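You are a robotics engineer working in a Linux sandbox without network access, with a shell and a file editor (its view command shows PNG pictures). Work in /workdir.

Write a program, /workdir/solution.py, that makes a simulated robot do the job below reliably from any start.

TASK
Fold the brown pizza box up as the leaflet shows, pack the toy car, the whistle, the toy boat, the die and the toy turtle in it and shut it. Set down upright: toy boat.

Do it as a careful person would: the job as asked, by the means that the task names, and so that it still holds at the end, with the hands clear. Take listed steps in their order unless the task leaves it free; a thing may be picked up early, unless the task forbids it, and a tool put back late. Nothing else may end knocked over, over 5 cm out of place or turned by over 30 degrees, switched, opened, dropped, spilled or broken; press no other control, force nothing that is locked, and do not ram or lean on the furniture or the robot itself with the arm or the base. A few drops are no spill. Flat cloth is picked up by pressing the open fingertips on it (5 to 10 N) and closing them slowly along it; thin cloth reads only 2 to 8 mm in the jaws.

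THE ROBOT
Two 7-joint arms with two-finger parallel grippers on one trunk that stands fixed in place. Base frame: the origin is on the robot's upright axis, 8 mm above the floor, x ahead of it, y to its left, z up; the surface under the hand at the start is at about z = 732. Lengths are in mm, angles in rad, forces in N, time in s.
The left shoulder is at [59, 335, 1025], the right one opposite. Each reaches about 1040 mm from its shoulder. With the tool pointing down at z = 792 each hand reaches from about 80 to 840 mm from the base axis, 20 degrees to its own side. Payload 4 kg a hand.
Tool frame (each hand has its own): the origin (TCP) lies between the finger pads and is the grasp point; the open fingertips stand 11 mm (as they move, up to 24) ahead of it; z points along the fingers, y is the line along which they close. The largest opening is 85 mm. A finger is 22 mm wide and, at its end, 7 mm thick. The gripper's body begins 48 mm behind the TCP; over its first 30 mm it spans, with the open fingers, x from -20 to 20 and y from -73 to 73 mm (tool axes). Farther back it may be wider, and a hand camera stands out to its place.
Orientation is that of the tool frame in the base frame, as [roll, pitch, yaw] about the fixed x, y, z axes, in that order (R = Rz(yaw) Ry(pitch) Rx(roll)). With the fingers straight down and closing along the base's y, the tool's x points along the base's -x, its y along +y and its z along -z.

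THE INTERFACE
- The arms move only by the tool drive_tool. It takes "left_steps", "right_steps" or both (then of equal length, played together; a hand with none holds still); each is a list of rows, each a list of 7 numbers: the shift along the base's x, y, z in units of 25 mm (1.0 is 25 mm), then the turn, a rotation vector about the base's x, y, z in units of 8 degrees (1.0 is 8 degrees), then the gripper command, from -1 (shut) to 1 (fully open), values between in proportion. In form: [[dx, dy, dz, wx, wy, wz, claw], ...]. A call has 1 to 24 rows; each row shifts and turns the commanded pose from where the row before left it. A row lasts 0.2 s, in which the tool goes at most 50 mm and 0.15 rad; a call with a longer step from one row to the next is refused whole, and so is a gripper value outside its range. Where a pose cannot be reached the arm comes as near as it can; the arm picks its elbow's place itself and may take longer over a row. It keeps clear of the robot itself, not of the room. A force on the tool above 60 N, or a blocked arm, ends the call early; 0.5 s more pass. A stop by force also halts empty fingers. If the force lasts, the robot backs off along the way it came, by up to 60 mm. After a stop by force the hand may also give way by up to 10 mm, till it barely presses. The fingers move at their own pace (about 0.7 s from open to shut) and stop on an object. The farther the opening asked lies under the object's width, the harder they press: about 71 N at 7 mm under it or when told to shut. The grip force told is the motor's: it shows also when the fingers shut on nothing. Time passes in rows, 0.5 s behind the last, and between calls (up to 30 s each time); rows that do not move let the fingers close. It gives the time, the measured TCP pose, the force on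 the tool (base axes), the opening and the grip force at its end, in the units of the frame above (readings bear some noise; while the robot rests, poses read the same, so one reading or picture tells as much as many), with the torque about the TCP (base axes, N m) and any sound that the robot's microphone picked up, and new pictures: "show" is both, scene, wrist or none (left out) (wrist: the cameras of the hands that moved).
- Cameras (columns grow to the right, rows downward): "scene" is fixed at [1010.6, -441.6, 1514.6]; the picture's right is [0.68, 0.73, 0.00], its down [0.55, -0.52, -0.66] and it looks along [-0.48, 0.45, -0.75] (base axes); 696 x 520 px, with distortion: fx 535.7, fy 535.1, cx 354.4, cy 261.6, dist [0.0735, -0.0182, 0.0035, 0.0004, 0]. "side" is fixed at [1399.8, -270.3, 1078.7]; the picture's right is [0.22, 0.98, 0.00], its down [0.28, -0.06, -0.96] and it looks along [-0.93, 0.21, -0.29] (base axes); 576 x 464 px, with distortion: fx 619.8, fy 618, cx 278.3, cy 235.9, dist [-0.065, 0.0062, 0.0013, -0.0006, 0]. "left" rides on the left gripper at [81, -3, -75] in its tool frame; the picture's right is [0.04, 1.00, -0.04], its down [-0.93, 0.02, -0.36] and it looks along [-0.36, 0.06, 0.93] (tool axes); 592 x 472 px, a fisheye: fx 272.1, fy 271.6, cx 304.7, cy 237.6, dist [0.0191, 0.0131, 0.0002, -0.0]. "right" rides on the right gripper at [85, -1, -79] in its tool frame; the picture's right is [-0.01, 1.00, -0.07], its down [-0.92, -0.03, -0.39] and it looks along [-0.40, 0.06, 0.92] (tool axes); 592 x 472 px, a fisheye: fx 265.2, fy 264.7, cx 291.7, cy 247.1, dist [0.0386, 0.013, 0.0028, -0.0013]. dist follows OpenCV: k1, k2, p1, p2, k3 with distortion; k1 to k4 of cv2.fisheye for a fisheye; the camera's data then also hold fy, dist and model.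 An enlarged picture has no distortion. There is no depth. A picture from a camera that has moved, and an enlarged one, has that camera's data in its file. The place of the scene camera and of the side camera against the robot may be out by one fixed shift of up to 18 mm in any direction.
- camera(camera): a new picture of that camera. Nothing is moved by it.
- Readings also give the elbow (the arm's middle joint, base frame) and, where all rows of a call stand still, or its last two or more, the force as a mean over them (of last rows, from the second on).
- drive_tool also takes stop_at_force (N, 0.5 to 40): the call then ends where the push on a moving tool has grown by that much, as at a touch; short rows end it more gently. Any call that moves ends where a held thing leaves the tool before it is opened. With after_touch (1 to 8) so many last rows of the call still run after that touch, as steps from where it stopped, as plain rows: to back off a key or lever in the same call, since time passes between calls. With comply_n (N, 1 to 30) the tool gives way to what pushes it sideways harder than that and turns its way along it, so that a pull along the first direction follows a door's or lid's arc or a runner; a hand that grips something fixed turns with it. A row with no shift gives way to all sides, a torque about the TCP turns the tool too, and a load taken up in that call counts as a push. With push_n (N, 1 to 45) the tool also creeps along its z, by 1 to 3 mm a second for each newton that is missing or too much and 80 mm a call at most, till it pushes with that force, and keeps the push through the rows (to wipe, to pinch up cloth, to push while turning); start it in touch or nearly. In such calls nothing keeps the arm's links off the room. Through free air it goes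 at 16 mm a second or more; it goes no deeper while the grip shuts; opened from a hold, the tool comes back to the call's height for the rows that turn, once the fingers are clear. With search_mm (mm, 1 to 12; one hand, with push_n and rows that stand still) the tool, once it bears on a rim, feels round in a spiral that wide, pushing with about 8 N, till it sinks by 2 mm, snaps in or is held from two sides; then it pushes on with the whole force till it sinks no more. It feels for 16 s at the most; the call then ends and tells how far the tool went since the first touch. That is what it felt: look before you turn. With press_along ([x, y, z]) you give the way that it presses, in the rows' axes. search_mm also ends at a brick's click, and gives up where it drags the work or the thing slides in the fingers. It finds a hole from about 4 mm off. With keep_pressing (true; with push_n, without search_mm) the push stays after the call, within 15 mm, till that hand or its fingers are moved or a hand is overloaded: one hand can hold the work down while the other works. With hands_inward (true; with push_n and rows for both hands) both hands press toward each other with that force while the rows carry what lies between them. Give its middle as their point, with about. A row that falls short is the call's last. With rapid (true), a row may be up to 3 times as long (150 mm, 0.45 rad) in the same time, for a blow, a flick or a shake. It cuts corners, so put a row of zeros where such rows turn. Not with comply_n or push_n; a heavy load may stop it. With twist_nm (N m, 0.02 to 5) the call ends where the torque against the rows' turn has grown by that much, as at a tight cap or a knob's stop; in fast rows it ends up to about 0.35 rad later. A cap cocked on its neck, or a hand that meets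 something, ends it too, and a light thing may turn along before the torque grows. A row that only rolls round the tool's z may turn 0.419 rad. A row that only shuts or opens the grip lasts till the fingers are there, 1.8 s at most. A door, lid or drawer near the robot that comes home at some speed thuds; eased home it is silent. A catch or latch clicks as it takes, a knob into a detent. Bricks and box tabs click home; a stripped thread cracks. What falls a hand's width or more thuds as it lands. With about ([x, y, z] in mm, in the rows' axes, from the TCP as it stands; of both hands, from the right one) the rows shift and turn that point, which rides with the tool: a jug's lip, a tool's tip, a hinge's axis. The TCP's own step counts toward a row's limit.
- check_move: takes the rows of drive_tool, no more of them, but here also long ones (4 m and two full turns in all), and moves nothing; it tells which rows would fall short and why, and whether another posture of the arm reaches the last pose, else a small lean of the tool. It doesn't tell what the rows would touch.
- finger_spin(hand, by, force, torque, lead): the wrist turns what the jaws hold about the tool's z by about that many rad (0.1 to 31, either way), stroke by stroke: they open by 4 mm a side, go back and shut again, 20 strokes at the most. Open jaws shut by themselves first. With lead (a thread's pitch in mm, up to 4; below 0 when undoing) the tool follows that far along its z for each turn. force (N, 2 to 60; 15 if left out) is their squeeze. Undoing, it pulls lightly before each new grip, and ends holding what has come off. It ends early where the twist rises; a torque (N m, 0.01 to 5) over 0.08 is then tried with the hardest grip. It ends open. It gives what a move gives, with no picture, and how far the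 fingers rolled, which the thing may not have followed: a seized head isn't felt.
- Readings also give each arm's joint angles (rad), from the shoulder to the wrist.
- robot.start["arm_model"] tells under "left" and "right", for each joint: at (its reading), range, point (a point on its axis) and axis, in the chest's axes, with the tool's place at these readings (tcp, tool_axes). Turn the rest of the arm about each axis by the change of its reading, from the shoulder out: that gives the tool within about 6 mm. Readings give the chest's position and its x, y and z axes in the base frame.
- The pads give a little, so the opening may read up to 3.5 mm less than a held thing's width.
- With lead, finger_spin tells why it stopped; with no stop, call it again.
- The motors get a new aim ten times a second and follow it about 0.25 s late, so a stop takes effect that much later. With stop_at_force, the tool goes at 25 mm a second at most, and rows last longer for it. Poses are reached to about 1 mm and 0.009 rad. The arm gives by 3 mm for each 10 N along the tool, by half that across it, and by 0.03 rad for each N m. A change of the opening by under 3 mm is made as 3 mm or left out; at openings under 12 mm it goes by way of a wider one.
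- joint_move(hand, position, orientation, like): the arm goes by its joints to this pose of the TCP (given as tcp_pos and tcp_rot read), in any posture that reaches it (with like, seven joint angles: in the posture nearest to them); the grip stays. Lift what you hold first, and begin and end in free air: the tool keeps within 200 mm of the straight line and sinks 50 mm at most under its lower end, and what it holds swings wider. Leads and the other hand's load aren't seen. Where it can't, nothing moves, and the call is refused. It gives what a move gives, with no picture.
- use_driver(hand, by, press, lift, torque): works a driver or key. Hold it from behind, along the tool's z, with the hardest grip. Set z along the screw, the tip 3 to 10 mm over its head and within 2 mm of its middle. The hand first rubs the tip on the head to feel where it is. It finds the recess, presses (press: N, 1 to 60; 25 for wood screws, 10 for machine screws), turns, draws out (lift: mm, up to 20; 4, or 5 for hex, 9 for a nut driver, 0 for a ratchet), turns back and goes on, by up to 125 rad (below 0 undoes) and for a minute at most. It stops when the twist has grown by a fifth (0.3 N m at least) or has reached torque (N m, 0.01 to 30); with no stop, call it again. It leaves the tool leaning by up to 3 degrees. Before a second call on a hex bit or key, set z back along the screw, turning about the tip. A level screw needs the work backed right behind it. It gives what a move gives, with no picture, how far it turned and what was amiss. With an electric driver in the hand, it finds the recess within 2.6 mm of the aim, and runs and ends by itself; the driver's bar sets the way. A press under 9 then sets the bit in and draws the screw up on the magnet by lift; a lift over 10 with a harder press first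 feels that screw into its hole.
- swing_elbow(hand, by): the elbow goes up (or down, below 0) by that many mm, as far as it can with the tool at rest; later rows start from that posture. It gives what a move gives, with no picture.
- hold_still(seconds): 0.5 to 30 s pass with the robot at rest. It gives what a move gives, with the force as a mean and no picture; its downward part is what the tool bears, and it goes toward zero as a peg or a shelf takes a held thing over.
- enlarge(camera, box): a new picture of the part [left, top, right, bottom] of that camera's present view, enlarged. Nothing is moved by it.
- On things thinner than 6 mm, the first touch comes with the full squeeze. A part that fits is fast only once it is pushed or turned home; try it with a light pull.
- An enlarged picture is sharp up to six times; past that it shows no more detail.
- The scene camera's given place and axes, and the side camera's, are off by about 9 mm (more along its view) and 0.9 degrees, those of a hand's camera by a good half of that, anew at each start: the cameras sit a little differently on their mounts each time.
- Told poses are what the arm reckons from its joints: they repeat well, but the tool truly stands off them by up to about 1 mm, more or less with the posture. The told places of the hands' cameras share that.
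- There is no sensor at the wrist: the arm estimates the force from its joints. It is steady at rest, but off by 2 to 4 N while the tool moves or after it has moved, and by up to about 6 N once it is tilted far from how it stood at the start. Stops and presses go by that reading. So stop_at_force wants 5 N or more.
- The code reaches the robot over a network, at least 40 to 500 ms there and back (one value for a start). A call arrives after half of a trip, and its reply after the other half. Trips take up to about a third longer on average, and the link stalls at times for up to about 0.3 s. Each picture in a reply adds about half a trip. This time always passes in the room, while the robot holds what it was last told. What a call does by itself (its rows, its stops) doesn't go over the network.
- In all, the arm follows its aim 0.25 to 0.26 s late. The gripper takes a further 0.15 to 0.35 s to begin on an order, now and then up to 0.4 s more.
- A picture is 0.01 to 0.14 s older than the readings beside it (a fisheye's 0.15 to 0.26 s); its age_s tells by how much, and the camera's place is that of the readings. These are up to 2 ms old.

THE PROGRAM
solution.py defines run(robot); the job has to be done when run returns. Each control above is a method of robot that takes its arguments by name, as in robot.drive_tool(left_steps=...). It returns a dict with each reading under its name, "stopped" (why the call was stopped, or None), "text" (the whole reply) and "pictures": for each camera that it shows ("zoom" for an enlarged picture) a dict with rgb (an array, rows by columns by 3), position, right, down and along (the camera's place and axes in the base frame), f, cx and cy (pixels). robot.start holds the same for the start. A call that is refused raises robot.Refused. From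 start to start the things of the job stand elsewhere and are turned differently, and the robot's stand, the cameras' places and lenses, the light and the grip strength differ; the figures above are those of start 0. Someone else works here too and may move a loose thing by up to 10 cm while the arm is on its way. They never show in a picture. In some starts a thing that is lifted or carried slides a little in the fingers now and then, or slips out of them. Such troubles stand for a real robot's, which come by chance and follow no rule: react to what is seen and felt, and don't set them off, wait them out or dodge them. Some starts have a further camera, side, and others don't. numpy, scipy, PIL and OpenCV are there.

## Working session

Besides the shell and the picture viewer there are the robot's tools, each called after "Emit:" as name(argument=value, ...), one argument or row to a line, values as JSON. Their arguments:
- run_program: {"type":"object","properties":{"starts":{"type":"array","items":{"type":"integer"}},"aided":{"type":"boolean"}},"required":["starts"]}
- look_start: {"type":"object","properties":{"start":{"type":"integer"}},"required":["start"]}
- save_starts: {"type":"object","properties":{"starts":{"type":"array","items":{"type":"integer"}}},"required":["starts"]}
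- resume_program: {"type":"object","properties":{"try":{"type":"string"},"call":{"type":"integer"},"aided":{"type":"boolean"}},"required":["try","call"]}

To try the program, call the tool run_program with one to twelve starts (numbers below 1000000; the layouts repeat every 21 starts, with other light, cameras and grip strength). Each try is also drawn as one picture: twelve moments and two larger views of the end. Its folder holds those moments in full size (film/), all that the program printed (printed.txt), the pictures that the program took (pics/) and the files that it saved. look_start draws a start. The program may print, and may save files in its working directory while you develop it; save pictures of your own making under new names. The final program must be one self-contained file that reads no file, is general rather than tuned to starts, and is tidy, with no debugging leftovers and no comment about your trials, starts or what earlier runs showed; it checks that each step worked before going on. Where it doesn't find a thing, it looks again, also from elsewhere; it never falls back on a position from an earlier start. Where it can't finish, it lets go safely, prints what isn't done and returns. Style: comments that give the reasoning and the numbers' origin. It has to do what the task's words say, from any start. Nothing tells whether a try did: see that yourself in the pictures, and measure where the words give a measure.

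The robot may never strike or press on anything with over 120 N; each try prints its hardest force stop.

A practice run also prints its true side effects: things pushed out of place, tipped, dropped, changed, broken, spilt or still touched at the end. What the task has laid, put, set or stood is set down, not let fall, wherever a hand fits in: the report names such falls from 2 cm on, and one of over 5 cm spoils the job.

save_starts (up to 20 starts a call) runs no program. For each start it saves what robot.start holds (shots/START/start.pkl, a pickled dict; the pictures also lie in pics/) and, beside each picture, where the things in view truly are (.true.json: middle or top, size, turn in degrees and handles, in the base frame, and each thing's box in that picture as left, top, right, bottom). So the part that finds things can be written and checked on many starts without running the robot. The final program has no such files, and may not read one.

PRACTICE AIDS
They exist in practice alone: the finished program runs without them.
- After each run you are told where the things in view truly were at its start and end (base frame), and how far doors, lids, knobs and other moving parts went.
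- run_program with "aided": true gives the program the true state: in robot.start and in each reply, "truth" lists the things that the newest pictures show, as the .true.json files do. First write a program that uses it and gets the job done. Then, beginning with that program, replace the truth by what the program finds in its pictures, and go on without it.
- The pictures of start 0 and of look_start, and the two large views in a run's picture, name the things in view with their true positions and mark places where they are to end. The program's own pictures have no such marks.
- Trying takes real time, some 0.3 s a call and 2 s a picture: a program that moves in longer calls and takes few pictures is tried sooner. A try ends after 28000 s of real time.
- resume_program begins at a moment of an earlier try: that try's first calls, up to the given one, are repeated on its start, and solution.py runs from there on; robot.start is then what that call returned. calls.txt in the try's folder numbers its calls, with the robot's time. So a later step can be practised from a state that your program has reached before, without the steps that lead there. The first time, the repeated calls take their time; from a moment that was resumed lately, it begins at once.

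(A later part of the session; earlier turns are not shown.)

```bash
cd /workdir && sed -n 420,760p dev/src/e_job.py
```

```text
        def finger_at(y, z, opening=0, lean=0):
            """The pose with the inner finger's tip there."""
            c, s = cos_sin(lean)
            return (box(side * 44, y - c * opening / 2, z + s * opening / 2),
                    leaned(leaned(upright(out), out, 7), box.y, lean), opening)

        astride = ([finger_at(*on_inner(100), opening, 12) for opening in range(0, 45, 4)]
                   + [finger_at(*on_inner(100), 44, lean) for lean in (6, 0, -6)])
        rolling = [on_inner(fold, np.interp(fold, (105, 150), (26, 31))) for fold in range(105, 151, 5)]
        together = ([finger_at(y, z, y + 83.5, -6 * (i < 2)) for i, (y, z) in enumerate(rolling)]
                    + [finger_at(opening - 83, 8, opening) for opening in (28, 24, 20, 16, 12)])
        shut = finger_at(FRONT, 8)
        twist = [(shut[0], turn(Z, 38 * side) @ shut[1], 0), shut]

        def from_flat(skew):
            way = towards(out, self.near(), skew)
            lean = 6 * (skew > 20 and self.near() @ box.y > 0)

            def ramp(x, y, z):
                return box(side * x, y, z) - self.near() * 20 * cos_sin(skew)[1], leaned(upright(way), way, 45), 0

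            lifting = [ramp(66, -HALF - 9 - 75 * c, max(12, 72 * s - 25.5))
                       for c, s in map(cos_sin, range(38, 87, 8))]
            return [[ramp(115, -155, 70), ramp(105, -155, 12)],
                    [ramp(66, -155, 12)],
                    lifting + [ramp(66, -98, 74), finger_at(*on_inner(0) - (11, 2), 0, lean)],
                    [finger_at(*on_inner(fold) - (7.5, 2), 0, lean) for fold in (20, 40, 60)]
                    + [finger_at(*on_inner(80), 0, 6)] + astride,
                    together + twist]

        def from_half_rolled(lean):
            """A wall that has sprung back is stroked upright."""
            return [[finger_at(-140, z, 0, lean) for z in (100, 44)], [finger_at(-80, 46, 0, lean)] + astride,
                    together + twist]

        if box.folds['inner']:
            down, over, _ = self.start(hand, from_half_rolled, (0, 8, 14))
            arms.follow(hand, down[1:], step=15)
        else:
            down, under, up, over, _ = self.start(hand, from_flat, (0, 15, -15, 24, -25))
            arms.follow(hand, down[1:])
            arms.follow('left', tipped[1:], carrying=True)
            arms.follow(hand, under, step=10)
            arms.follow('left', tipped[-2::-1], carrying=True)
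            arms.follow(hand, up, step=10)
            self.eyes.look({'front': 88})
            if self.box.folds['front'] < 60:
                raise Failed('the front wall has not come up')
        arms.clicks = 0
        self.box.folds.update(rim=45, inner=42)
        arms.follow(hand, over, step=5)
        arms.follow(hand, together + [shut], step=4)
        if arms.grip(hand, 0) > 11:
            arms.follow(hand, twist)   # a weak grip stalls; twisted, the pads wedge the layers together
        self.pinch(hand, 7, 12, 'both layers of the front wall')
        self.draw_back(hand, 30)
        arms.follow(hand, [finger_at(FRONT, 78), finger_at(FRONT, 52)])
        for depth in (10, 16, 22):   # 17 to 37 N on the wall's top
            if arms.clicks < 2:
                arms.follow(hand, [finger_at(FRONT, 45 - depth)], step=4)
        arms.follow(hand, [finger_at(FRONT, 95)], step=12)
        self.let_go('left')

    def front_stands(self):
        """Tabs that have not clicked home let the wall spring back to half its angles."""
        if self.arms.clicks < 2:
            self.eyes.look({'front': 50})
            if abs(self.box.folds['front'] - 90) > 6 or not self.again:
                return False
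        folds = self.box.folds
        self.box.folds = folds | LOCKED
        self.eyes.look({'front': 90})
        stands = abs(self.box.folds['front'] - 90) <= 10
        self.box.folds = folds | (LOCKED if stands else {'front': 50})
        return stands

    def fold_front(self):
        self.repeat(self.front_stands, self.roll_front)

    # --- Back wall, flap and wings ------------------------------------------------------

    def along_lid(self, rise):
        return towards(self.box.y, Z, rise)

    def under_lid(self, hand, rise, lean, camera, reach=130, opening=85):
        """The pose that bears the straight lid, risen so far, on one finger under its wing's
        edge. The other finger is then in front of it, ready to pinch."""
        side, out = self.own_side(hand)
        (c, s), (lean_c, lean_s) = cos_sin(rise), cos_sin(lean)
        x = np.interp(lean, (25, 35), (106, 100))
        below = ((110 - x) * lean_c + FINGER) / lean_s
        return (self.box(side * x, HALF + reach * c + 1.5 * s - opening / 2, 1.5 + reach * s - below),
                leaned(upright(camera * out), out, lean), opening)

    def lifting_legs(self, hand, first, lean, camera):
        """Legs that come in beside the lid, go under it where it has risen to the first angle,
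        and raise it upright. A low lid is taken farther out, to stay above the toys."""
        out = self.own_side(hand)[1]
        up = [self.under_lid(hand, rise, lean, camera, np.interp(rise, (30, 70), (160, 130)))
              for rise in np.linspace(first, 92, 10)]
        return [[shifted(up[0], 28 * out + z * Z) for z in (60, 0)], up[:1], up[1:]]

    def hold_front(self, hand, x=50, leans=(25, 15, 35)):
        """Take over the hold on the front wall, leaning out of the other hand's way."""
        def route(lean, camera):
            box, (side, out) = self.box, self.own_side(hand)
            axes = leaned(upright(camera * out), out, lean)
            return [[(box(side * x, FRONT, z), axes, 36)] for z in (80, 10 + lean / 2)]

        if hand not in self.holds:
            _, down = self.approach(self.start, hand, route, leans, (1, -1), crowded=True)
            self.arms.follow(hand, down, step=20)
            self.pinch(hand, 7, 12, 'the front wall')
            self.holds[hand] = 'front', down[0]
        self.let_go(OTHER[hand])

    def settle(self, hand):
        """Work on the lid rolls the box by a few degrees in the hand that holds it. Loosened
        for a moment, that hand lets it lie flat again."""
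        self.arms.grip(hand, 22)
        self.pinch(hand, 7, 12, 'the front wall')

    def work_place(self):
        """Where to stand the box for the rest: near where it is and clear of the toys, far enough
        out for the arms to work on the lid, and near enough to reach the front wall."""
        box = self.box
        toys = np.reshape([toy.foot for toy in self.eyes.toys.values() if not box.over_base(toy.foot)], (-1, 3))
        best = 590 - abs(box.origin[1] + 80) / 5

        def cost(place):
            gaps = np.linalg.norm(np.maximum(0, abs(toys - place)[:, :2] - 83), axis=1)
            return (abs(place[0] - best) + abs(place[1] - box.origin[1] + 10) / 2
                    + 5 * np.maximum(0, 55 - gaps).sum())

        return min((vec(best + x, box.origin[1] + y, box.origin[2])
                    for x in range(-60, 11, 10) for y in (0, -10, -20, -30)), key=cost)

    def turn_round(self):
        """Lift the box by its front wall and turn its lid towards the robot: the arms do not
        reach over a lid that stands on the far side. It turns clockwise, away from the leaflet,
        with the lid tipped up to clear the toys. Returns the way that sets it down."""
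        self.park('left')
        if self.place is None:
            self.eyes.find_toys(TOYS)
            self.place = Box(self.work_place(), 90)
        place = self.place.origin

        def route(first_pitch, swerve):
            box = self.box
            spin = (90 - box.yaw + 270) % 360 - 270
            grip = box(-40, FRONT, 22), leaned(upright(-box.x), -box.x, 25), 36

            def at(part, lift):
                middle = box.origin + (place - box.origin) * part - swerve * np.sin(np.pi * part) * (X + Y / 2)
                return self.carried(grip, middle + 32 * lift * Z, box.yaw + spin * part,
                                    lift * (first_pitch + (8 - first_pitch) * part), -HALF)

            return [[shifted(grip, 60 * Z)], [grip],
                    [at(0, 0.3), at(0, 0.7)] + [at(part, 1) for part in np.linspace(0, 1, 3 + int(abs(spin) / 7))],
                    [at(1, lift) for lift in (0.7, 0.4, 0.2, 0.1, 0)]]

        _, down, around, set_down = self.approach(
            self.start, 'right', route, (8, 3), (0, 40, 80, 120, 160), crowded=True)
        self.arms.follow('right', down, step=20)
        self.pinch('right', 7, 12, 'the front wall')
        self.holds['right'] = 'front', down[0]
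        self.arms.follow('right', around, step=20, carrying=True)
        self.eyes.move_box(self.box, Box(place, 90, self.box.folds))
        return set_down

    def bring_back(self):
        """Stand the box at the work place again, if it has been moved off it."""
        if self.box.shift_to(self.place) > 35:
            self.clear_hands()
            self.arms.follow('right', self.turn_round(), carrying=True)
            self.let_go('right')

    def fold_flap(self, hand):
        """Raise the lid, which folds the back wall; then pinch the flap and twist it over. The
        lid is lowered meanwhile, so that the wrist need not turn so far. A lid that is still flat
        is laid on the finger, as the box is set down from its turn."""
        set_down = None
        if self.box.folds['back'] < 33:
            set_down = self.turn_round()
            self.box.folds['back'] = 25
        else:
            self.bring_back()
            self.hold_front(OTHER[hand], 40)
        arms, box, (side, out) = self.arms, self.box, self.own_side(hand)

        def route(lean, lowest, camera):
            def on_flap(rise, fold, opening=0):
                along = self.along_lid(rise + fold)
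                return (box(side * 25, HALF, 1.5) + (WALL + LID) * self.along_lid(rise) + 15 * along,
                        coming_from(towards(along, out, 20), camera * out), opening)

            legs = self.lifting_legs(hand, 25 if set_down else 30, lean, camera)
            axes = legs[1][0][1]
            onto = ([self.under_lid(hand, 90, lean, camera, opening=gap) for gap in (70, 55, 40, 30, 20)]
                    + [(box(side * x, HALF - 8.5, z), axes, 20) for x, z in ((90, 160), (62, 188), (48, 206))]
                    + [shifted(on_flap(90, 0, gap), -box.y * (gap - 3) / 2) for gap in (20, 12, 6)])
            free = on_flap(50, 70, 50)
            return legs + [onto, [on_flap(90, 0)],
                           [on_flap(90 + (lowest - 90) * part, 125 * part) for part in np.linspace(0.07, 1, 14)],
                           [on_flap(lowest + (50 - lowest) * part ** 2, 125 - 55 * part) for part in np.linspace(0.2, 1, 6)]
                           + [free, free, shifted(free, -50 * free[1][:, 2])]]

        beside, under, up, onto, grip, twist, away = self.start(hand, route, (38, 31, 25), (40, 30, 20), (-1, 1))
        arms.follow(hand, beside[1:])
        arms.follow(hand, under, step=10)
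        if set_down:
            arms.follow(OTHER[hand], set_down, carrying=True)
        arms.follow(hand, up, step=15)
        arms.follow(hand, onto + grip, step=12)
        self.pinch(hand, 1, 6, 'the flap')
        arms.follow(hand, twist, step=15)
        arms.follow(hand, away, step=20)
        box.folds['back'] = 38
        self.settle(OTHER[hand])

    def twist_wing(self, hand):
        """Raise the lid, pinch a wing and twist it in. The finger inside stops it near 120
        degrees, which leaves it about half folded."""
        self.bring_back()
        self.hold_front(OTHER[hand])
        arms, box, (side, out) = self.arms, self.box, self.own_side(hand)

        def route(lean, lowest, camera):
            def on_wing(rise, fold, opening=0):
                along = towards(out, self.along_lid(rise + 90), fold)
                return (box(side * WING, HALF, 1.5) + 122 * self.along_lid(rise) + 19 * along,
                        coming_from(towards(self.along_lid(rise), along, 45), camera * along), opening)

            free = on_wing(52, 58, 30)
            return self.lifting_legs(hand, min(32, box.folds['back'] - 8), lean, camera) + [
                [shifted(on_wing(90, 0, gap), -box.y * (gap - 3) / 2) for gap in (85, 70, 55, 40, 30, 20, 12, 6)],
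                [on_wing(90, 0)],
                [on_wing(90 + (lowest - 90) * part, 118 * part) for part in np.linspace(0.07, 1, 14)],
                [on_wing(lowest + (52 - lowest) * part, 118 - 60 * part) for part in np.linspace(0.15, 1, 7)]
                + [free, free, shifted(free, -55 * free[1][:, 2])]]

        beside, under, up, onto, grip, twist, away = self.start(hand, route, (35, 25), (60, 45), (-1, 1))
        for way, step in ((beside[1:], 40), (under, 10), (up, 15), (onto + grip, 12)):
            arms.follow(hand, way, step)
        self.pinch(hand, 1, 6, 'a wing')
        arms.follow(hand, twist, step=15)
        arms.follow(hand, away, step=20)
        self.settle(OTHER[hand])

    def pinch_wing(self, hand):
        """Raise the lid on one finger and squeeze the half folded wing nearly flat on it with the
        other. Only a wing that then rests square goes inside the side when the lid shuts."""
        self.bring_back()
        self.hold_front(OTHER[hand])
        box, (side, out) = self.box, self.own_side(hand)

        def route(last_lean, camera):
            def fork(rise, fold):
                (c, s), (rise_c, rise_s) = cos_sin(fold), cos_sin(rise)
                behind = box(side * (WING - 24), HALF + 2 + 190 * rise_c, (WALL + LID) * rise_s - 36)
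                span = out * (24 + 25 * c + 1.5 * s) + box.y * (1.5 * c - 25 * s - 2)
                way = side * unit(np.cross(Z, span))
                axes = leaned(upright(camera * way), way, np.interp(fold, (50, 158), (rise / 6 - 3, last_lean)))
                return behind + span / 2 + FINGER * camera * axes[:, 0], axes, np.linalg.norm(span)

            up = [fork(rise, 50) for rise in np.linspace(min(40, box.folds['back'] - 4), 90, 8)]
            up = [shifted(up[0], 50 * out + 40 * Z), shifted(up[0], 40 * out)] + up
            squeeze = [fork(90, fold) for fold in np.linspace(60, 158, 9)]
            return [up, squeeze, [opened(pose, pose[2] + 4) for pose in (up + squeeze)[::-1]]]

        up, squeeze, away = self.start(hand, route, (35, 25), (1, -1))
        self.arms.follow(hand, up[1:], step=15)
        self.arms.follow(hand, squeeze, step=5)
        self.arms.grip(hand, 8.3)   # the wing is then at 162 degrees, and comes to rest at 95
        self.arms.wait(5)
        self.arms.follow(hand, away, step=20)
        self.settle(OTHER[hand])

    def square_wing(self, hand):
        self.fold(('wing', self.own_side(hand)[0]), 94, 88, self.pinch_wing, hand)

    def fold_lid(self):
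        self.fold('flap', 62, 48, self.fold_flap, 'left')
        for hand in HANDS:
            self.fold(('wing', self.own_side(hand)[0]), 58, 44, self.twist_wing, hand)
            self.square_wing(hand)
        self.let_go('left')

    # --- Packing ------------------------------------------------------------------------

    def grasps(self, hand, toy):
        """Routes that take a toy, each with how awkward it is, the least first. The hand leans
        about the line it closes along, so the pads stay flat on the toy. Where that does not bring
        it within reach, the toy is taken askew, by its ends, or with a little lean to the side. A
        hold with which it cannot be set down in the box counts as 40 degrees more of lean."""
        home = unit((self.arms.chains[hand].shoulder - toy.foot) * (1, 1, 0))
        things = self.things(toy.name)
        # Unless the pads lie on the middle of the whistle's round barrel, they squeeze it out.
        middle = toy.foot - 9 * (toy.name == 'whistle') * turn(Z, toy.yaw)[:, 0]
        choices = itertools.product((0, 10, -10, 20, -20, 28, -28, 36, -36, 44, -44), (0, 20, -20),
                                    (1, 0), (0, 7, 14), (0, 1), (1, -1))
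        for cost, lean, skew, across, sideways, indirect, camera in sorted(
                (abs(c[0]) + abs(c[1]) + 2 * (toy.size[c[2]] - toy.size[1]) + 3 * c[3] + 40 * c[4], *c)
                for c in choices):
            closing = turn(Z, toy.yaw + skew)[:, across]
            closing = closing * np.sign(closing @ home)
            along = np.cross(Z, closing)
            axes = leaned(leaned(upright(camera * along), along, lean), closing, sideways)
            width = toy.size[across]
            height = 3 + FINGER * abs(axes[2, 0]) + (width / 2 + 14) * abs(axes[2, 1])
            tip = (middle if across else toy.foot) + height * Z + 9 * axes[:, 2] * (1, 1, 0)
            grip = tip, axes, width + 18 + abs(skew) / 3
            above = shifted(grip, 35 * Z - 35 * axes[:, 2])
            if self.arms.fits(hand, [above, grip], things) and (
                    indirect or any(self.settings(hand, toy.gripped(axes), opened(grip, width), self.places))):
                yield cost, [[above], [shifted(grip, -18 * axes[:, 2]), grip],
                             [opened(pose, width) for pose in (shifted(grip, 12 * Z), above)]]

    def places(self, toy):
        """Free places for a toy in the box, as (foot, turn from how it stands now). Long toys go
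        in the corners and the die between them. The corners lie 12 mm inside the wings and the
        back wall, and 15 mm behind the flap, which is bent inwards as it goes in."""
        box = self.box
        others = [(box.local(other.foot)[:2], other.half_extent(box.yaw))
                  for other in self.eyes.toys.values() if other.name != toy.name]
        spins = [wrapped(box.yaw + quarter - toy.yaw) for quarter in (0, 90, 180, 270)]
        cells = ([(0, 0), (0, 1), (0, -1), (1, 0), (-1, 0), (0.5, 0), (-0.5, 0)] if toy.name == 'die'
                 else list(itertools.product((1, -1), (1, -1))))
        for reach, spin in itertools.product(((64, 61), (54, 61), (64, 53), (44, 61)), sorted(spins, key=abs)):
            half = toy.half_extent(box.yaw - spin)
            for cell in cells:
                place = vec(0, 7) + cell * (reach - half)
                if all((abs(place - at) - half - extent).max() > 5 for at, extent in others):
                    yield box(*place, CARD), spin

    def stopovers(self, toy):
        """Free places near the box, where a toy can be taken more upright. The table surely
        reaches from the box to the toy and to the leaflet."""
        others = Blocks(self.box.blocks() + [other.block() for other in self.eyes.toys.values()])
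        for end, part in itertools.product((toy.foot, self.eyes.leaflet_foot), np.arange(0.3, 0.9, 0.05)):
```

```bash
cd /workdir && sed -n 760,975p dev/src/e_job.py; cat dev/src/a_head.py dev/src/b_box.py
```

```text
        for end, part in itertools.product((toy.foot, self.eyes.leaflet_foot), np.arange(0.3, 0.9, 0.05)):
            foot = self.box.origin + part * (end - self.box.origin)
            if others.distance(foot + np.outer((10, 60, 110), Z)).min() > 55:
                yield from ((foot, spin) for spin in (0, 45, -45))

    def settings(self, hand, toy, grip, places):
        """Routes that set a held toy down at these places, as level as it stood on the table."""
        things = self.things(toy.name)
        for foot, spin in places(toy):
            about = turn(Z, spin)
            there = foot + 0.5 * Z + about @ (grip[0] - toy.foot), about @ grip[1], grip[2]
            free = opened(there, grip[2] + 9)
            if self.arms.fits(hand, [shifted(free, 62 * Z), free], things):
                yield [[shifted(there, 62 * Z)], [shifted(there, 12 * Z)], [there], [free, shifted(free, 62 * Z)]]

    def take_toy(self, name):
        """Pick a toy up, with a last look from right above it. Gives the hand, and the toy as it stood."""
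        arms = self.arms
        self.find_toys([name])
        for _ in range(3):
            toy = self.eyes.toys[name]
            hand = min(HANDS[::-1], key=lambda either: next(self.grasps(either, toy), [np.inf])[0])
            self.park(OTHER[hand], 120 * (self.box.local(toy.foot)[1] > HALF))   # the lid makes a hand lean far out
            log('   plan grasp', name[-4:], hand, next(self.grasps(hand, toy), [np.inf])[0], 'score 20 cpu 0')  #DEV
            routes = (legs for _, legs in self.grasps(hand, toy))
            _, down, up = arms.prepare(hand, routes, self.things(name), touching=False)
            if self.eyes.find_toys([name]):
                raise Failed(f'the {name} is gone')
            if toy.shift_to(self.eyes.toys[name]) < 5:
                break
        if arms.follow(hand, down, step=15, stop_at_force=12):
            raise Failed(f'a finger has met something beside the {name}')
        self.pinch(hand, 8, 58, 'the ' + name)
        del self.eyes.toys[name]
        self.holds[hand] = name, (arms.tip(hand), arms.pose(hand)[1], arms.opening(hand))
        arms.follow(hand, up, step=20, carrying=True)
        return hand, toy.gripped(arms.pose(hand)[1])

    def pack_toy(self, name):
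        self.bring_back()
        arms, (hand, toy) = self.arms, self.take_toy(name)
        grip = self.holds[hand][1]

        def carry(places):
            return arms.prepare(hand, self.settings(hand, toy, grip, places), self.things(),
                                touching=False, carrying=True)

        try:
            _, low, there, away = self.approach(carry, self.places)
        except NoWay:
            _, low, there, away = carry(self.stopovers)
        if arms.opening(hand) < 4:
            raise Failed(f'the {name} has slipped out')
        arms.follow(hand, low, step=20, carrying=True)
        arms.follow(hand, there, step=4, carrying=True)
        del self.holds[hand]
        arms.grip(hand, away[0][2])
        arms.follow(hand, away[1:], step=20)
        about = there[0][1] @ grip[1].T
        self.eyes.toys[name] = Toy(name, there[0][0] - about @ (grip[0] - toy.foot),
                                   toy.yaw + heading(about[:, 0]))

    def lies_right(self, toy):
        """Whether a toy is in the box, clear of where wings and flap go in, and the boat upright:
        its funnel is 24 mm up, and half that when it lies on its side."""
        reach = abs(self.box.local(toy.foot)[:2] - (0, 7)) + toy.half_extent(self.box.yaw)
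        log('   packed', toy.name, reach)  #DEV
        return (reach < (74, 72)).all() and (toy.name != 'toy boat' or self.eyes.funnel()[2] > 18)

    def unpacked(self, names):
        self.eyes.look()
        self.find_toys(names)
        return [name for name in names if not self.lies_right(self.eyes.toys[name])]

    def pack(self, name):
        self.repeat(lambda: not self.unpacked([name]), self.pack_toy, name)

    def check_packing(self):
        """Setting one toy down may have nudged another."""
        self.look_down()
        for name in self.unpacked(TOYS):
            self.pack(name)

    # --- Shutting -----------------------------------------------------------------------

    def back_up(self, hand):
        """Stand the open fingers behind the back wall: the push on the flap would slide the box."""
        box = self.box

        def route(lean, camera):
            axes = leaned(upright(camera * box.y), box.y, lean)
            down = (self.own_side(hand)[0] * 110, 170, 110), (0, 150, 70), (0, 112, 20)
            return [[(box(*tip), axes, 70) for tip in down], [(box(0, 93, 20), axes, 70)]]

        down, against = self.start(hand, route, (15, 22), (1, -1))
        self.arms.follow(hand, down[1:])
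        self.arms.follow(hand, against, step=6)

    def tuck_lid(self):
        """Swing the lid over and tuck its flap in.

        The left hand holds the front wall by its end till the right one has the lid between a
        finger on its top and a finger on the flap: under one finger alone, the box shoots off.
        The flap rests some 20 degrees open and would land on the front wall, so that second
        finger bends it inwards while it goes in. Fingers draw back as they open, so they open
        only when the flap is well in, and no farther than frees it.
        """
        arms, hand = self.arms, 'right'
        if self.box.folds['back'] > 70:
            return self.press_lid()
        for either in HANDS if self.again else ():
            self.square_wing(either)
        self.let_go('left')
        self.bring_back()
        self.park(hand)
        self.hold_front('left', 52, (40, 34))
        self.eyes.look()
        box, (side, out) = self.box, self.own_side(hand)

        def on_lid(x, slope, reach, above=1.5):
            c, s = cos_sin(slope)
            return box(side * x, HALF - reach * c + above * s, 1.5 + WALL + reach * s + above * c)

        def route(lean, camera):
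            def spanning(slope, span):
                axes = coming_from(towards(np.cross(unit(span), box.x), out, 20), camera * out)
                return on_lid(10, slope, 92) + span / 2 - FINGER * camera * axes[:, 0], axes, np.linalg.norm(span)

            def astride(slope, flap, opening=None):
                c, s = cos_sin(flap)
                span = on_lid(0, slope, LID + 20 * c + 1.5 * s, 1.5 * c - 20 * s) - on_lid(0, slope, 92)
                return spanning(slope, unit(span) * opening if opening else span)

            def pressing(slope, opening):
                """The second finger stays 5 mm above the front wall."""
                rise = (box(0, 0, 50) - on_lid(0, slope, 92))[2]
                return spanning(slope, rise * Z - opening * box.y)

            pusher = leaned(upright(camera * out), out, lean)
            up = [(box(side * 70, HALF + 135 * c + 9, 1.5 + 135 * s - 20 * c), pusher, 0)
                  for c, s in map(cos_sin, np.linspace(28, 90, 7))]
            over = [(on_lid(70, slope, 92, 10), pusher, 0) for slope in np.linspace(80, 25, 7)]
            return [[shifted(up[0], 50 * out + 40 * Z), shifted(up[0], 40 * out)] + up + over[:3],
                    over[3:] + [astride(30, 0, 1), astride(30, 0, 84), astride(30, 60, 84), astride(30, 74)],
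                    [astride(slope, 74) for slope in (24, 18)],
                    [astride(18, flap) for flap in (80, 90, 100, 114)],
                    [astride(slope, 114) for slope in (15, 12, 10)] + [pressing(5, 58)],
                    [pressing(slope, 68) for slope in (3, 0, -1.5)]]

        def catches(way, step):
            """A lid that goes freely takes under 6 N."""
            return arms.follow(hand, way, step, stop_at_force=15)

        up, over, lower, *tuck = self.start(hand, route, (45, 35), (-1, 1), crowded=True)
        arms.follow(hand, up[1:], step=15)
        box.folds.update(back=90, lid=72)
        if not catches(over, 7):
            self.let_go('left')
            if not catches(lower, 6):
                self.back_up('left')
                self.pressed_home = not any(catches(way, 3) for way in tuck)
                arms.shift('left', 20 * box.y, step=10)
                arms.shift('left', 70 * Z + 30 * box.y)
            self.park('left')
        self.leave_lid()

    def press_lid(self):
        """Press a lid home that stands ajar."""
        self.hover('right', self.box(0, -40, 100), [self.own_side('right')[1]])
        self.arms.shift('right', -59 * Z, 5, stop_at_force=15)
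        self.pressed_home = self.box.local(self.arms.tip('right'))[2] < 48
        self.leave_lid()

    def leave_lid(self):
        """Only friction holds the lid against its crease, so that is given time to relax. The hand
        then slides off sideways: it would be caught by a lid that springs up under it."""
        if self.pressed_home:
            self.arms.wait(30)
        self.arms.shift('right', 10 * Z, step=2)
        self.arms.shift('right', 10 * Z + 170 * self.own_side('right')[1], step=15)
        self.park('right')

    def is_shut(self):
        """A lid whose flap has missed its way springs open, and shows the toys. Its last few
        degrees are better felt than seen."""
        if not self.box.folds['lid']:
            return False
        self.box.folds.update(back=50, lid=46)
        if len(self.eyes.find_toys(TOYS)) > 2:
            self.box.folds.update(back=87, lid=94, flap=85)
        self.eyes.look({'lid': self.box.folds['lid']})
        return self.pressed_home and self.box.folds['back'] + self.box.folds['lid'] > 174

    def shut(self):
        self.repeat(self.is_shut, self.tuck_lid)


def run(robot):
    job = Job(robot)
    steps = [('finding the box and the toys', job.find_work),
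             ('folding the sides up', job.fold_sides),
             ('folding the ears in', job.fold_ears),
             ('locking the front wall', job.fold_front),
             ('folding back wall, flap and wings', job.fold_lid),
             *((f'packing the {name}', job.pack, name) for name in TOYS),
             ('checking what is packed', job.check_packing),
             ('shutting the lid', job.shut)]
    for number, (_, step, *how) in enumerate(steps):
        if number < FIRST: continue  #DEV
        try:
            step(*how)
        except job.troubles as trouble:
            print(f'Stopped, as {trouble}. Not done:', '; '.join(what for what, *_ in steps[number:]))
            with contextlib.suppress(*job.troubles):
                job.clear_hands()
            return
"""Fold the pizza box as its leaflet shows, pack five toys in it and shut it.

The order is the leaflet's: sides, ears, front wall, inner wall, back wall, wings and
flap, then the toys, then the lid. One hand always holds the light box while the other
folds. Card springs back by nearly half, so each crease is bent well past square.

The box is followed by fitting a jointed model of it to the edges in the pictures. That
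gives its place before each step and the angles of its creases after it.

Lengths are in mm and angles in degrees, but for the joints' (rad).
"""
import contextlib
import itertools
import re

import cv2
import numpy as np
from scipy.spatial.transform import Rotation

X, Y, Z = np.eye(3)
HANDS = ('left', 'right')
OTHER = {'left': 'right', 'right': 'left'}


class Failed(Exception):
    """A step did not work, or cannot be done safely."""


class NoWay(Failed):
    """An arm has no clear way to where it is wanted."""


def vec(*numbers):
    return np.array(numbers, float)


def unit(v):
    return v / np.linalg.norm(v)


def cos_sin(degrees):
    return np.cos(np.radians(degrees)), np.sin(np.radians(degrees))


def turn(axis, degrees):
    """The matrix that turns about an axis."""
    return Rotation.from_rotvec(unit(axis) * np.radians(degrees)).as_matrix()


def towards(start, end, degrees):
    """The direction that lies so many degrees from one unit vector to a second, square one."""
    c, s = cos_sin(degrees)
    return c * start + s * end


def heading(way):
    return np.degrees(np.arctan2(way[1], way[0]))


def wrapped(degrees):
    return (degrees + 180) % 360 - 180


class Blocks:
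    """Cuboids to keep clear of, each given as (middle, axes in columns, half sizes)."""

    def __init__(self, blocks):
        self.middles, self.axes, self.halves = (np.array(part, float) for part in zip(*blocks))

    def local(self, points):
        return (points - self.middles[:, None]) @ self.axes

    def distance(self, points):
        outside = np.maximum(0, abs(self.local(points)) - self.halves[:, None])
        return np.linalg.norm(outside, axis=2).min(axis=0)

    def hide(self, points, eye):
        """For each flat block and each point, whether the block lies between point and eye."""
        start, end = self.local(points), self.local(eye[None])
        part = start[..., 2:] / (start - end)[..., 2:]
        return (abs(part[..., 0] - 0.5) < 0.5) & (
            abs(start + part * (end - start)) < self.halves[:, None]).all(axis=2)


# ---------------------------------------------------------------------------------------
# The box. Its frame lies on the table under the middle of its base: x across, y to the
# lid, z up. The figures are measured on the die-cut blank.

CARD = 3.0          # thickness; the creases turn about the card's middle
HALF = 81.5         # from the middle to each of the base's four creases
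SIDE_EDGE = 122.7   # from the middle to a flat side's outer edge
WALL = 41.2         # a wall, from its crease to its top
EAR = 78.0          # from the middle to the ears' creases
RIM = 6.8           # the strip between front wall and inner wall
FRONT = -78.0       # the middle of the finished double front wall
LID = 153.3         # from the lid's crease to the flap's
WING = 77.0         # from the middle to a wing's crease


def mirrored(outline):
    return [(-x, y) for x, y in reversed(outline)]


def whole(right_half):
    return right_half + mirrored(right_half)


def cut_blank():
    """Each panel: its parent, a point on its crease, the way out from there, its outline."""
    panels = {
        'base': (None, None, None, whole([(HALF, -HALF), (HALF, HALF)])),
        'front': ('base', -HALF * Y, -Y, whole([(83, -122.6), (83, -HALF)])),
        'rim': ('front', -122.6 * Y, -Y, whole([(78.5, -129.4), (78.5, -122.6)])),
        'inner': ('rim', -129.4 * Y, -Y, whole([(28, -167.4), (29, -170.4), (61, -170.4), (62, -167.4),
                                                (76, -167.4), (78.5, -129.4)])),
        'back': ('base', HALF * Y, Y, whole([(HALF, HALF), (HALF, 122.8)])),
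        'lid': ('back', 122.8 * Y, Y, whole([(WING, 122.8), (WING, 276.1)])),
        'flap': ('lid', 276.1 * Y, Y, whole([(72, 276.1), (61, 308.4)])),
    }
    pairs = {
        'side': ('base', HALF * X, X, [(HALF, -EAR), (SIDE_EDGE, -EAR), (SIDE_EDGE, EAR), (HALF, EAR)]),
        'front ear': ('side', -EAR * Y, -Y, [(84.5, -EAR), (84.5, -130.4), (110.5, -130.4),
                                             (120.6, -110.4), (120.6, -EAR)]),
        'back ear': ('side', EAR * Y, Y, [(120.6, EAR), (120.6, 107.6), (110.5, 127.6),
                                          (84.5, 127.6), (84.5, EAR)]),
        'wing': ('lid', WING * X, X, [(WING, 129.5), (84, 131), (92, 137), (100, 147.5),
                                      (110, 166), (110, 256.5), (WING, 270)]),
    }
    for (name, (parent, crease, out, outline)), side in itertools.product(pairs.items(), (1, -1)):
        flip = vec(side, 1, 1)
        panels[name, side] = ((parent, side) if parent in pairs else parent, crease * flip,
                              out * flip, outline if side > 0 else mirrored(outline))
    return panels


PANELS = cut_blank()


class Box:
    """Where the box stands and how far each crease is folded (0 is flat)."""

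    def __init__(self, origin, yaw, folds=None):
        self.origin, self.yaw = np.array(origin, float), yaw
        self.axes = turn(Z, yaw)
        self.x, self.y = self.axes[:, 0], self.axes[:, 1]
        self.folds = dict(folds or dict.fromkeys(PANELS, 0.0))

    def __call__(self, x, y, z):
        return self.origin + self.axes @ (x, y, z)

    def local(self, point):
        return (point - self.origin) @ self.axes

    def shift_to(self, other):
        """How far the walls have to move, at most, to stand like the other box's."""
        return np.linalg.norm(other.origin - self.origin) + HALF * np.linalg.norm(other.x - self.x)

    def over_base(self, point):
        return abs(self.local(point)[:2]).max() < HALF

    def floor_under(self, point):
        return vec(*point[:2], self.origin[2] + CARD * self.over_base(point))

    def frames(self):
        """For each panel, the turn and shift that take it from the flat blank into the room."""
        frames = {'base': (self.axes, self.origin)}
        for name, (parent, crease, out, _) in PANELS.items():
            if parent:
                axes, shift = frames[parent]
                fold, pivot = turn(np.cross(out, Z), self.folds[name]), crease + CARD / 2 * Z
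                frames[name] = axes @ fold, shift + axes @ (pivot - fold @ pivot)
        return frames

    def blocks(self):
        blocks = []
        for name, (axes, shift) in self.frames().items():
            low, high = np.min(PANELS[name][3], axis=0), np.max(PANELS[name][3], axis=0)
            blocks.append((shift + axes @ vec(*(low + high), CARD) / 2, axes,
                           vec(*(high - low), CARD) / 2))
        return blocks


def oblong(x0, x1, y0, y1, *heights):
    return list(itertools.product((x0, x1), (y0, y1), heights))


def disc(x, y, radius, *heights):
    return [(x + radius * c, y + radius * s, z) for c, s in map(cos_sin, range(0, 360, 30)) for z in heights]


# Each toy in the task's order: its length, width and height, good to some percent; two weighted
# sums of red, green and blue that are both positive only for its hue; and its coloured parts.
TOYS = {
    'toy car': ((48, 28, 22), ((0, -1, 1), (-1.6, 1.3, 0.3)),
                [oblong(-24, 24, -11.5, 11.5, 4, 13) + oblong(-14, 6, -10, 10, 22)]),
    'whistle': ((51, 25, 18), ((1, -1.7, 0.7), (1, 0.5, -1.5)),
                [disc(-13, 0, 12.5, 0, 18), oblong(-13, 25.5, 5.5, 12.5, 1, 17)]),
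    'toy boat': ((49, 25, 28), ((-1.3, 2.3, -1), (2, -1, -1)),
                 [oblong(-24.5, 0, -12.5, 12.5, 3, 12) + disc(8, 0, 12.5, 3, 12) + [(24.5, 0, 12)],
                  oblong(-18, 2, -8, 8, 12, 21)]),
    'die': ((24, 24, 24), ((-0.4, -0.9, 1.3), (2, -1.7, -0.3)), [oblong(-11.5, 11.5, -11.5, 11.5, 1, 23)]),
    'toy turtle': ((44, 30, 20), ((-1, 1, 0), (0, 1, -1)),
                   [disc(-5, 0, 15, 4, 10) + disc(-5, 0, 7, 20), disc(16, 0, 5.5, 5, 11)]
                   + [disc(x, y, 4, 1, 5) for x in (7, -16) for y in (11.5, -11.5)]),
}


class Toy:
    def __init__(self, name, foot, yaw):
        self.name, self.foot, self.yaw = name, foot, yaw
        self.size = vec(*TOYS[name][0])

    def half_extent(self, yaw):
        """How far it reaches from its middle, along x and y of axes turned by the yaw."""
        return (abs(turn(Z, self.yaw - yaw)) @ self.size)[:2] / 2

    def shift_to(self, other):
        """How far off a finger aimed at this toy would meet the other. Its ends count alike."""
        alike = 4 if self.name == 'die' else 2
        return np.linalg.norm(other.foot - self.foot) + abs(wrapped(alike * (other.yaw - self.yaw))) / alike / 4

    def gripped(self, axes):
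        """The toy once pads with these tool axes have turned it square to them."""
        return Toy(self.name, self.foot, self.yaw + wrapped(4 * (heading(axes[:, 1]) - self.yaw)) / 4)

    def block(self):
        return self.foot + Z * self.size[2] / 2, turn(Z, self.yaw), self.size / 2


def leaflet_block(foot, yaw):
    """The leaflet, 420 by 328, leans back on a stand at 54 degrees from the middle of its foot."""
    axes = turn(Z, yaw) @ turn(X, 54)
    return foot + 164 * axes[:, 1], axes, vec(210, 164, 0)
```

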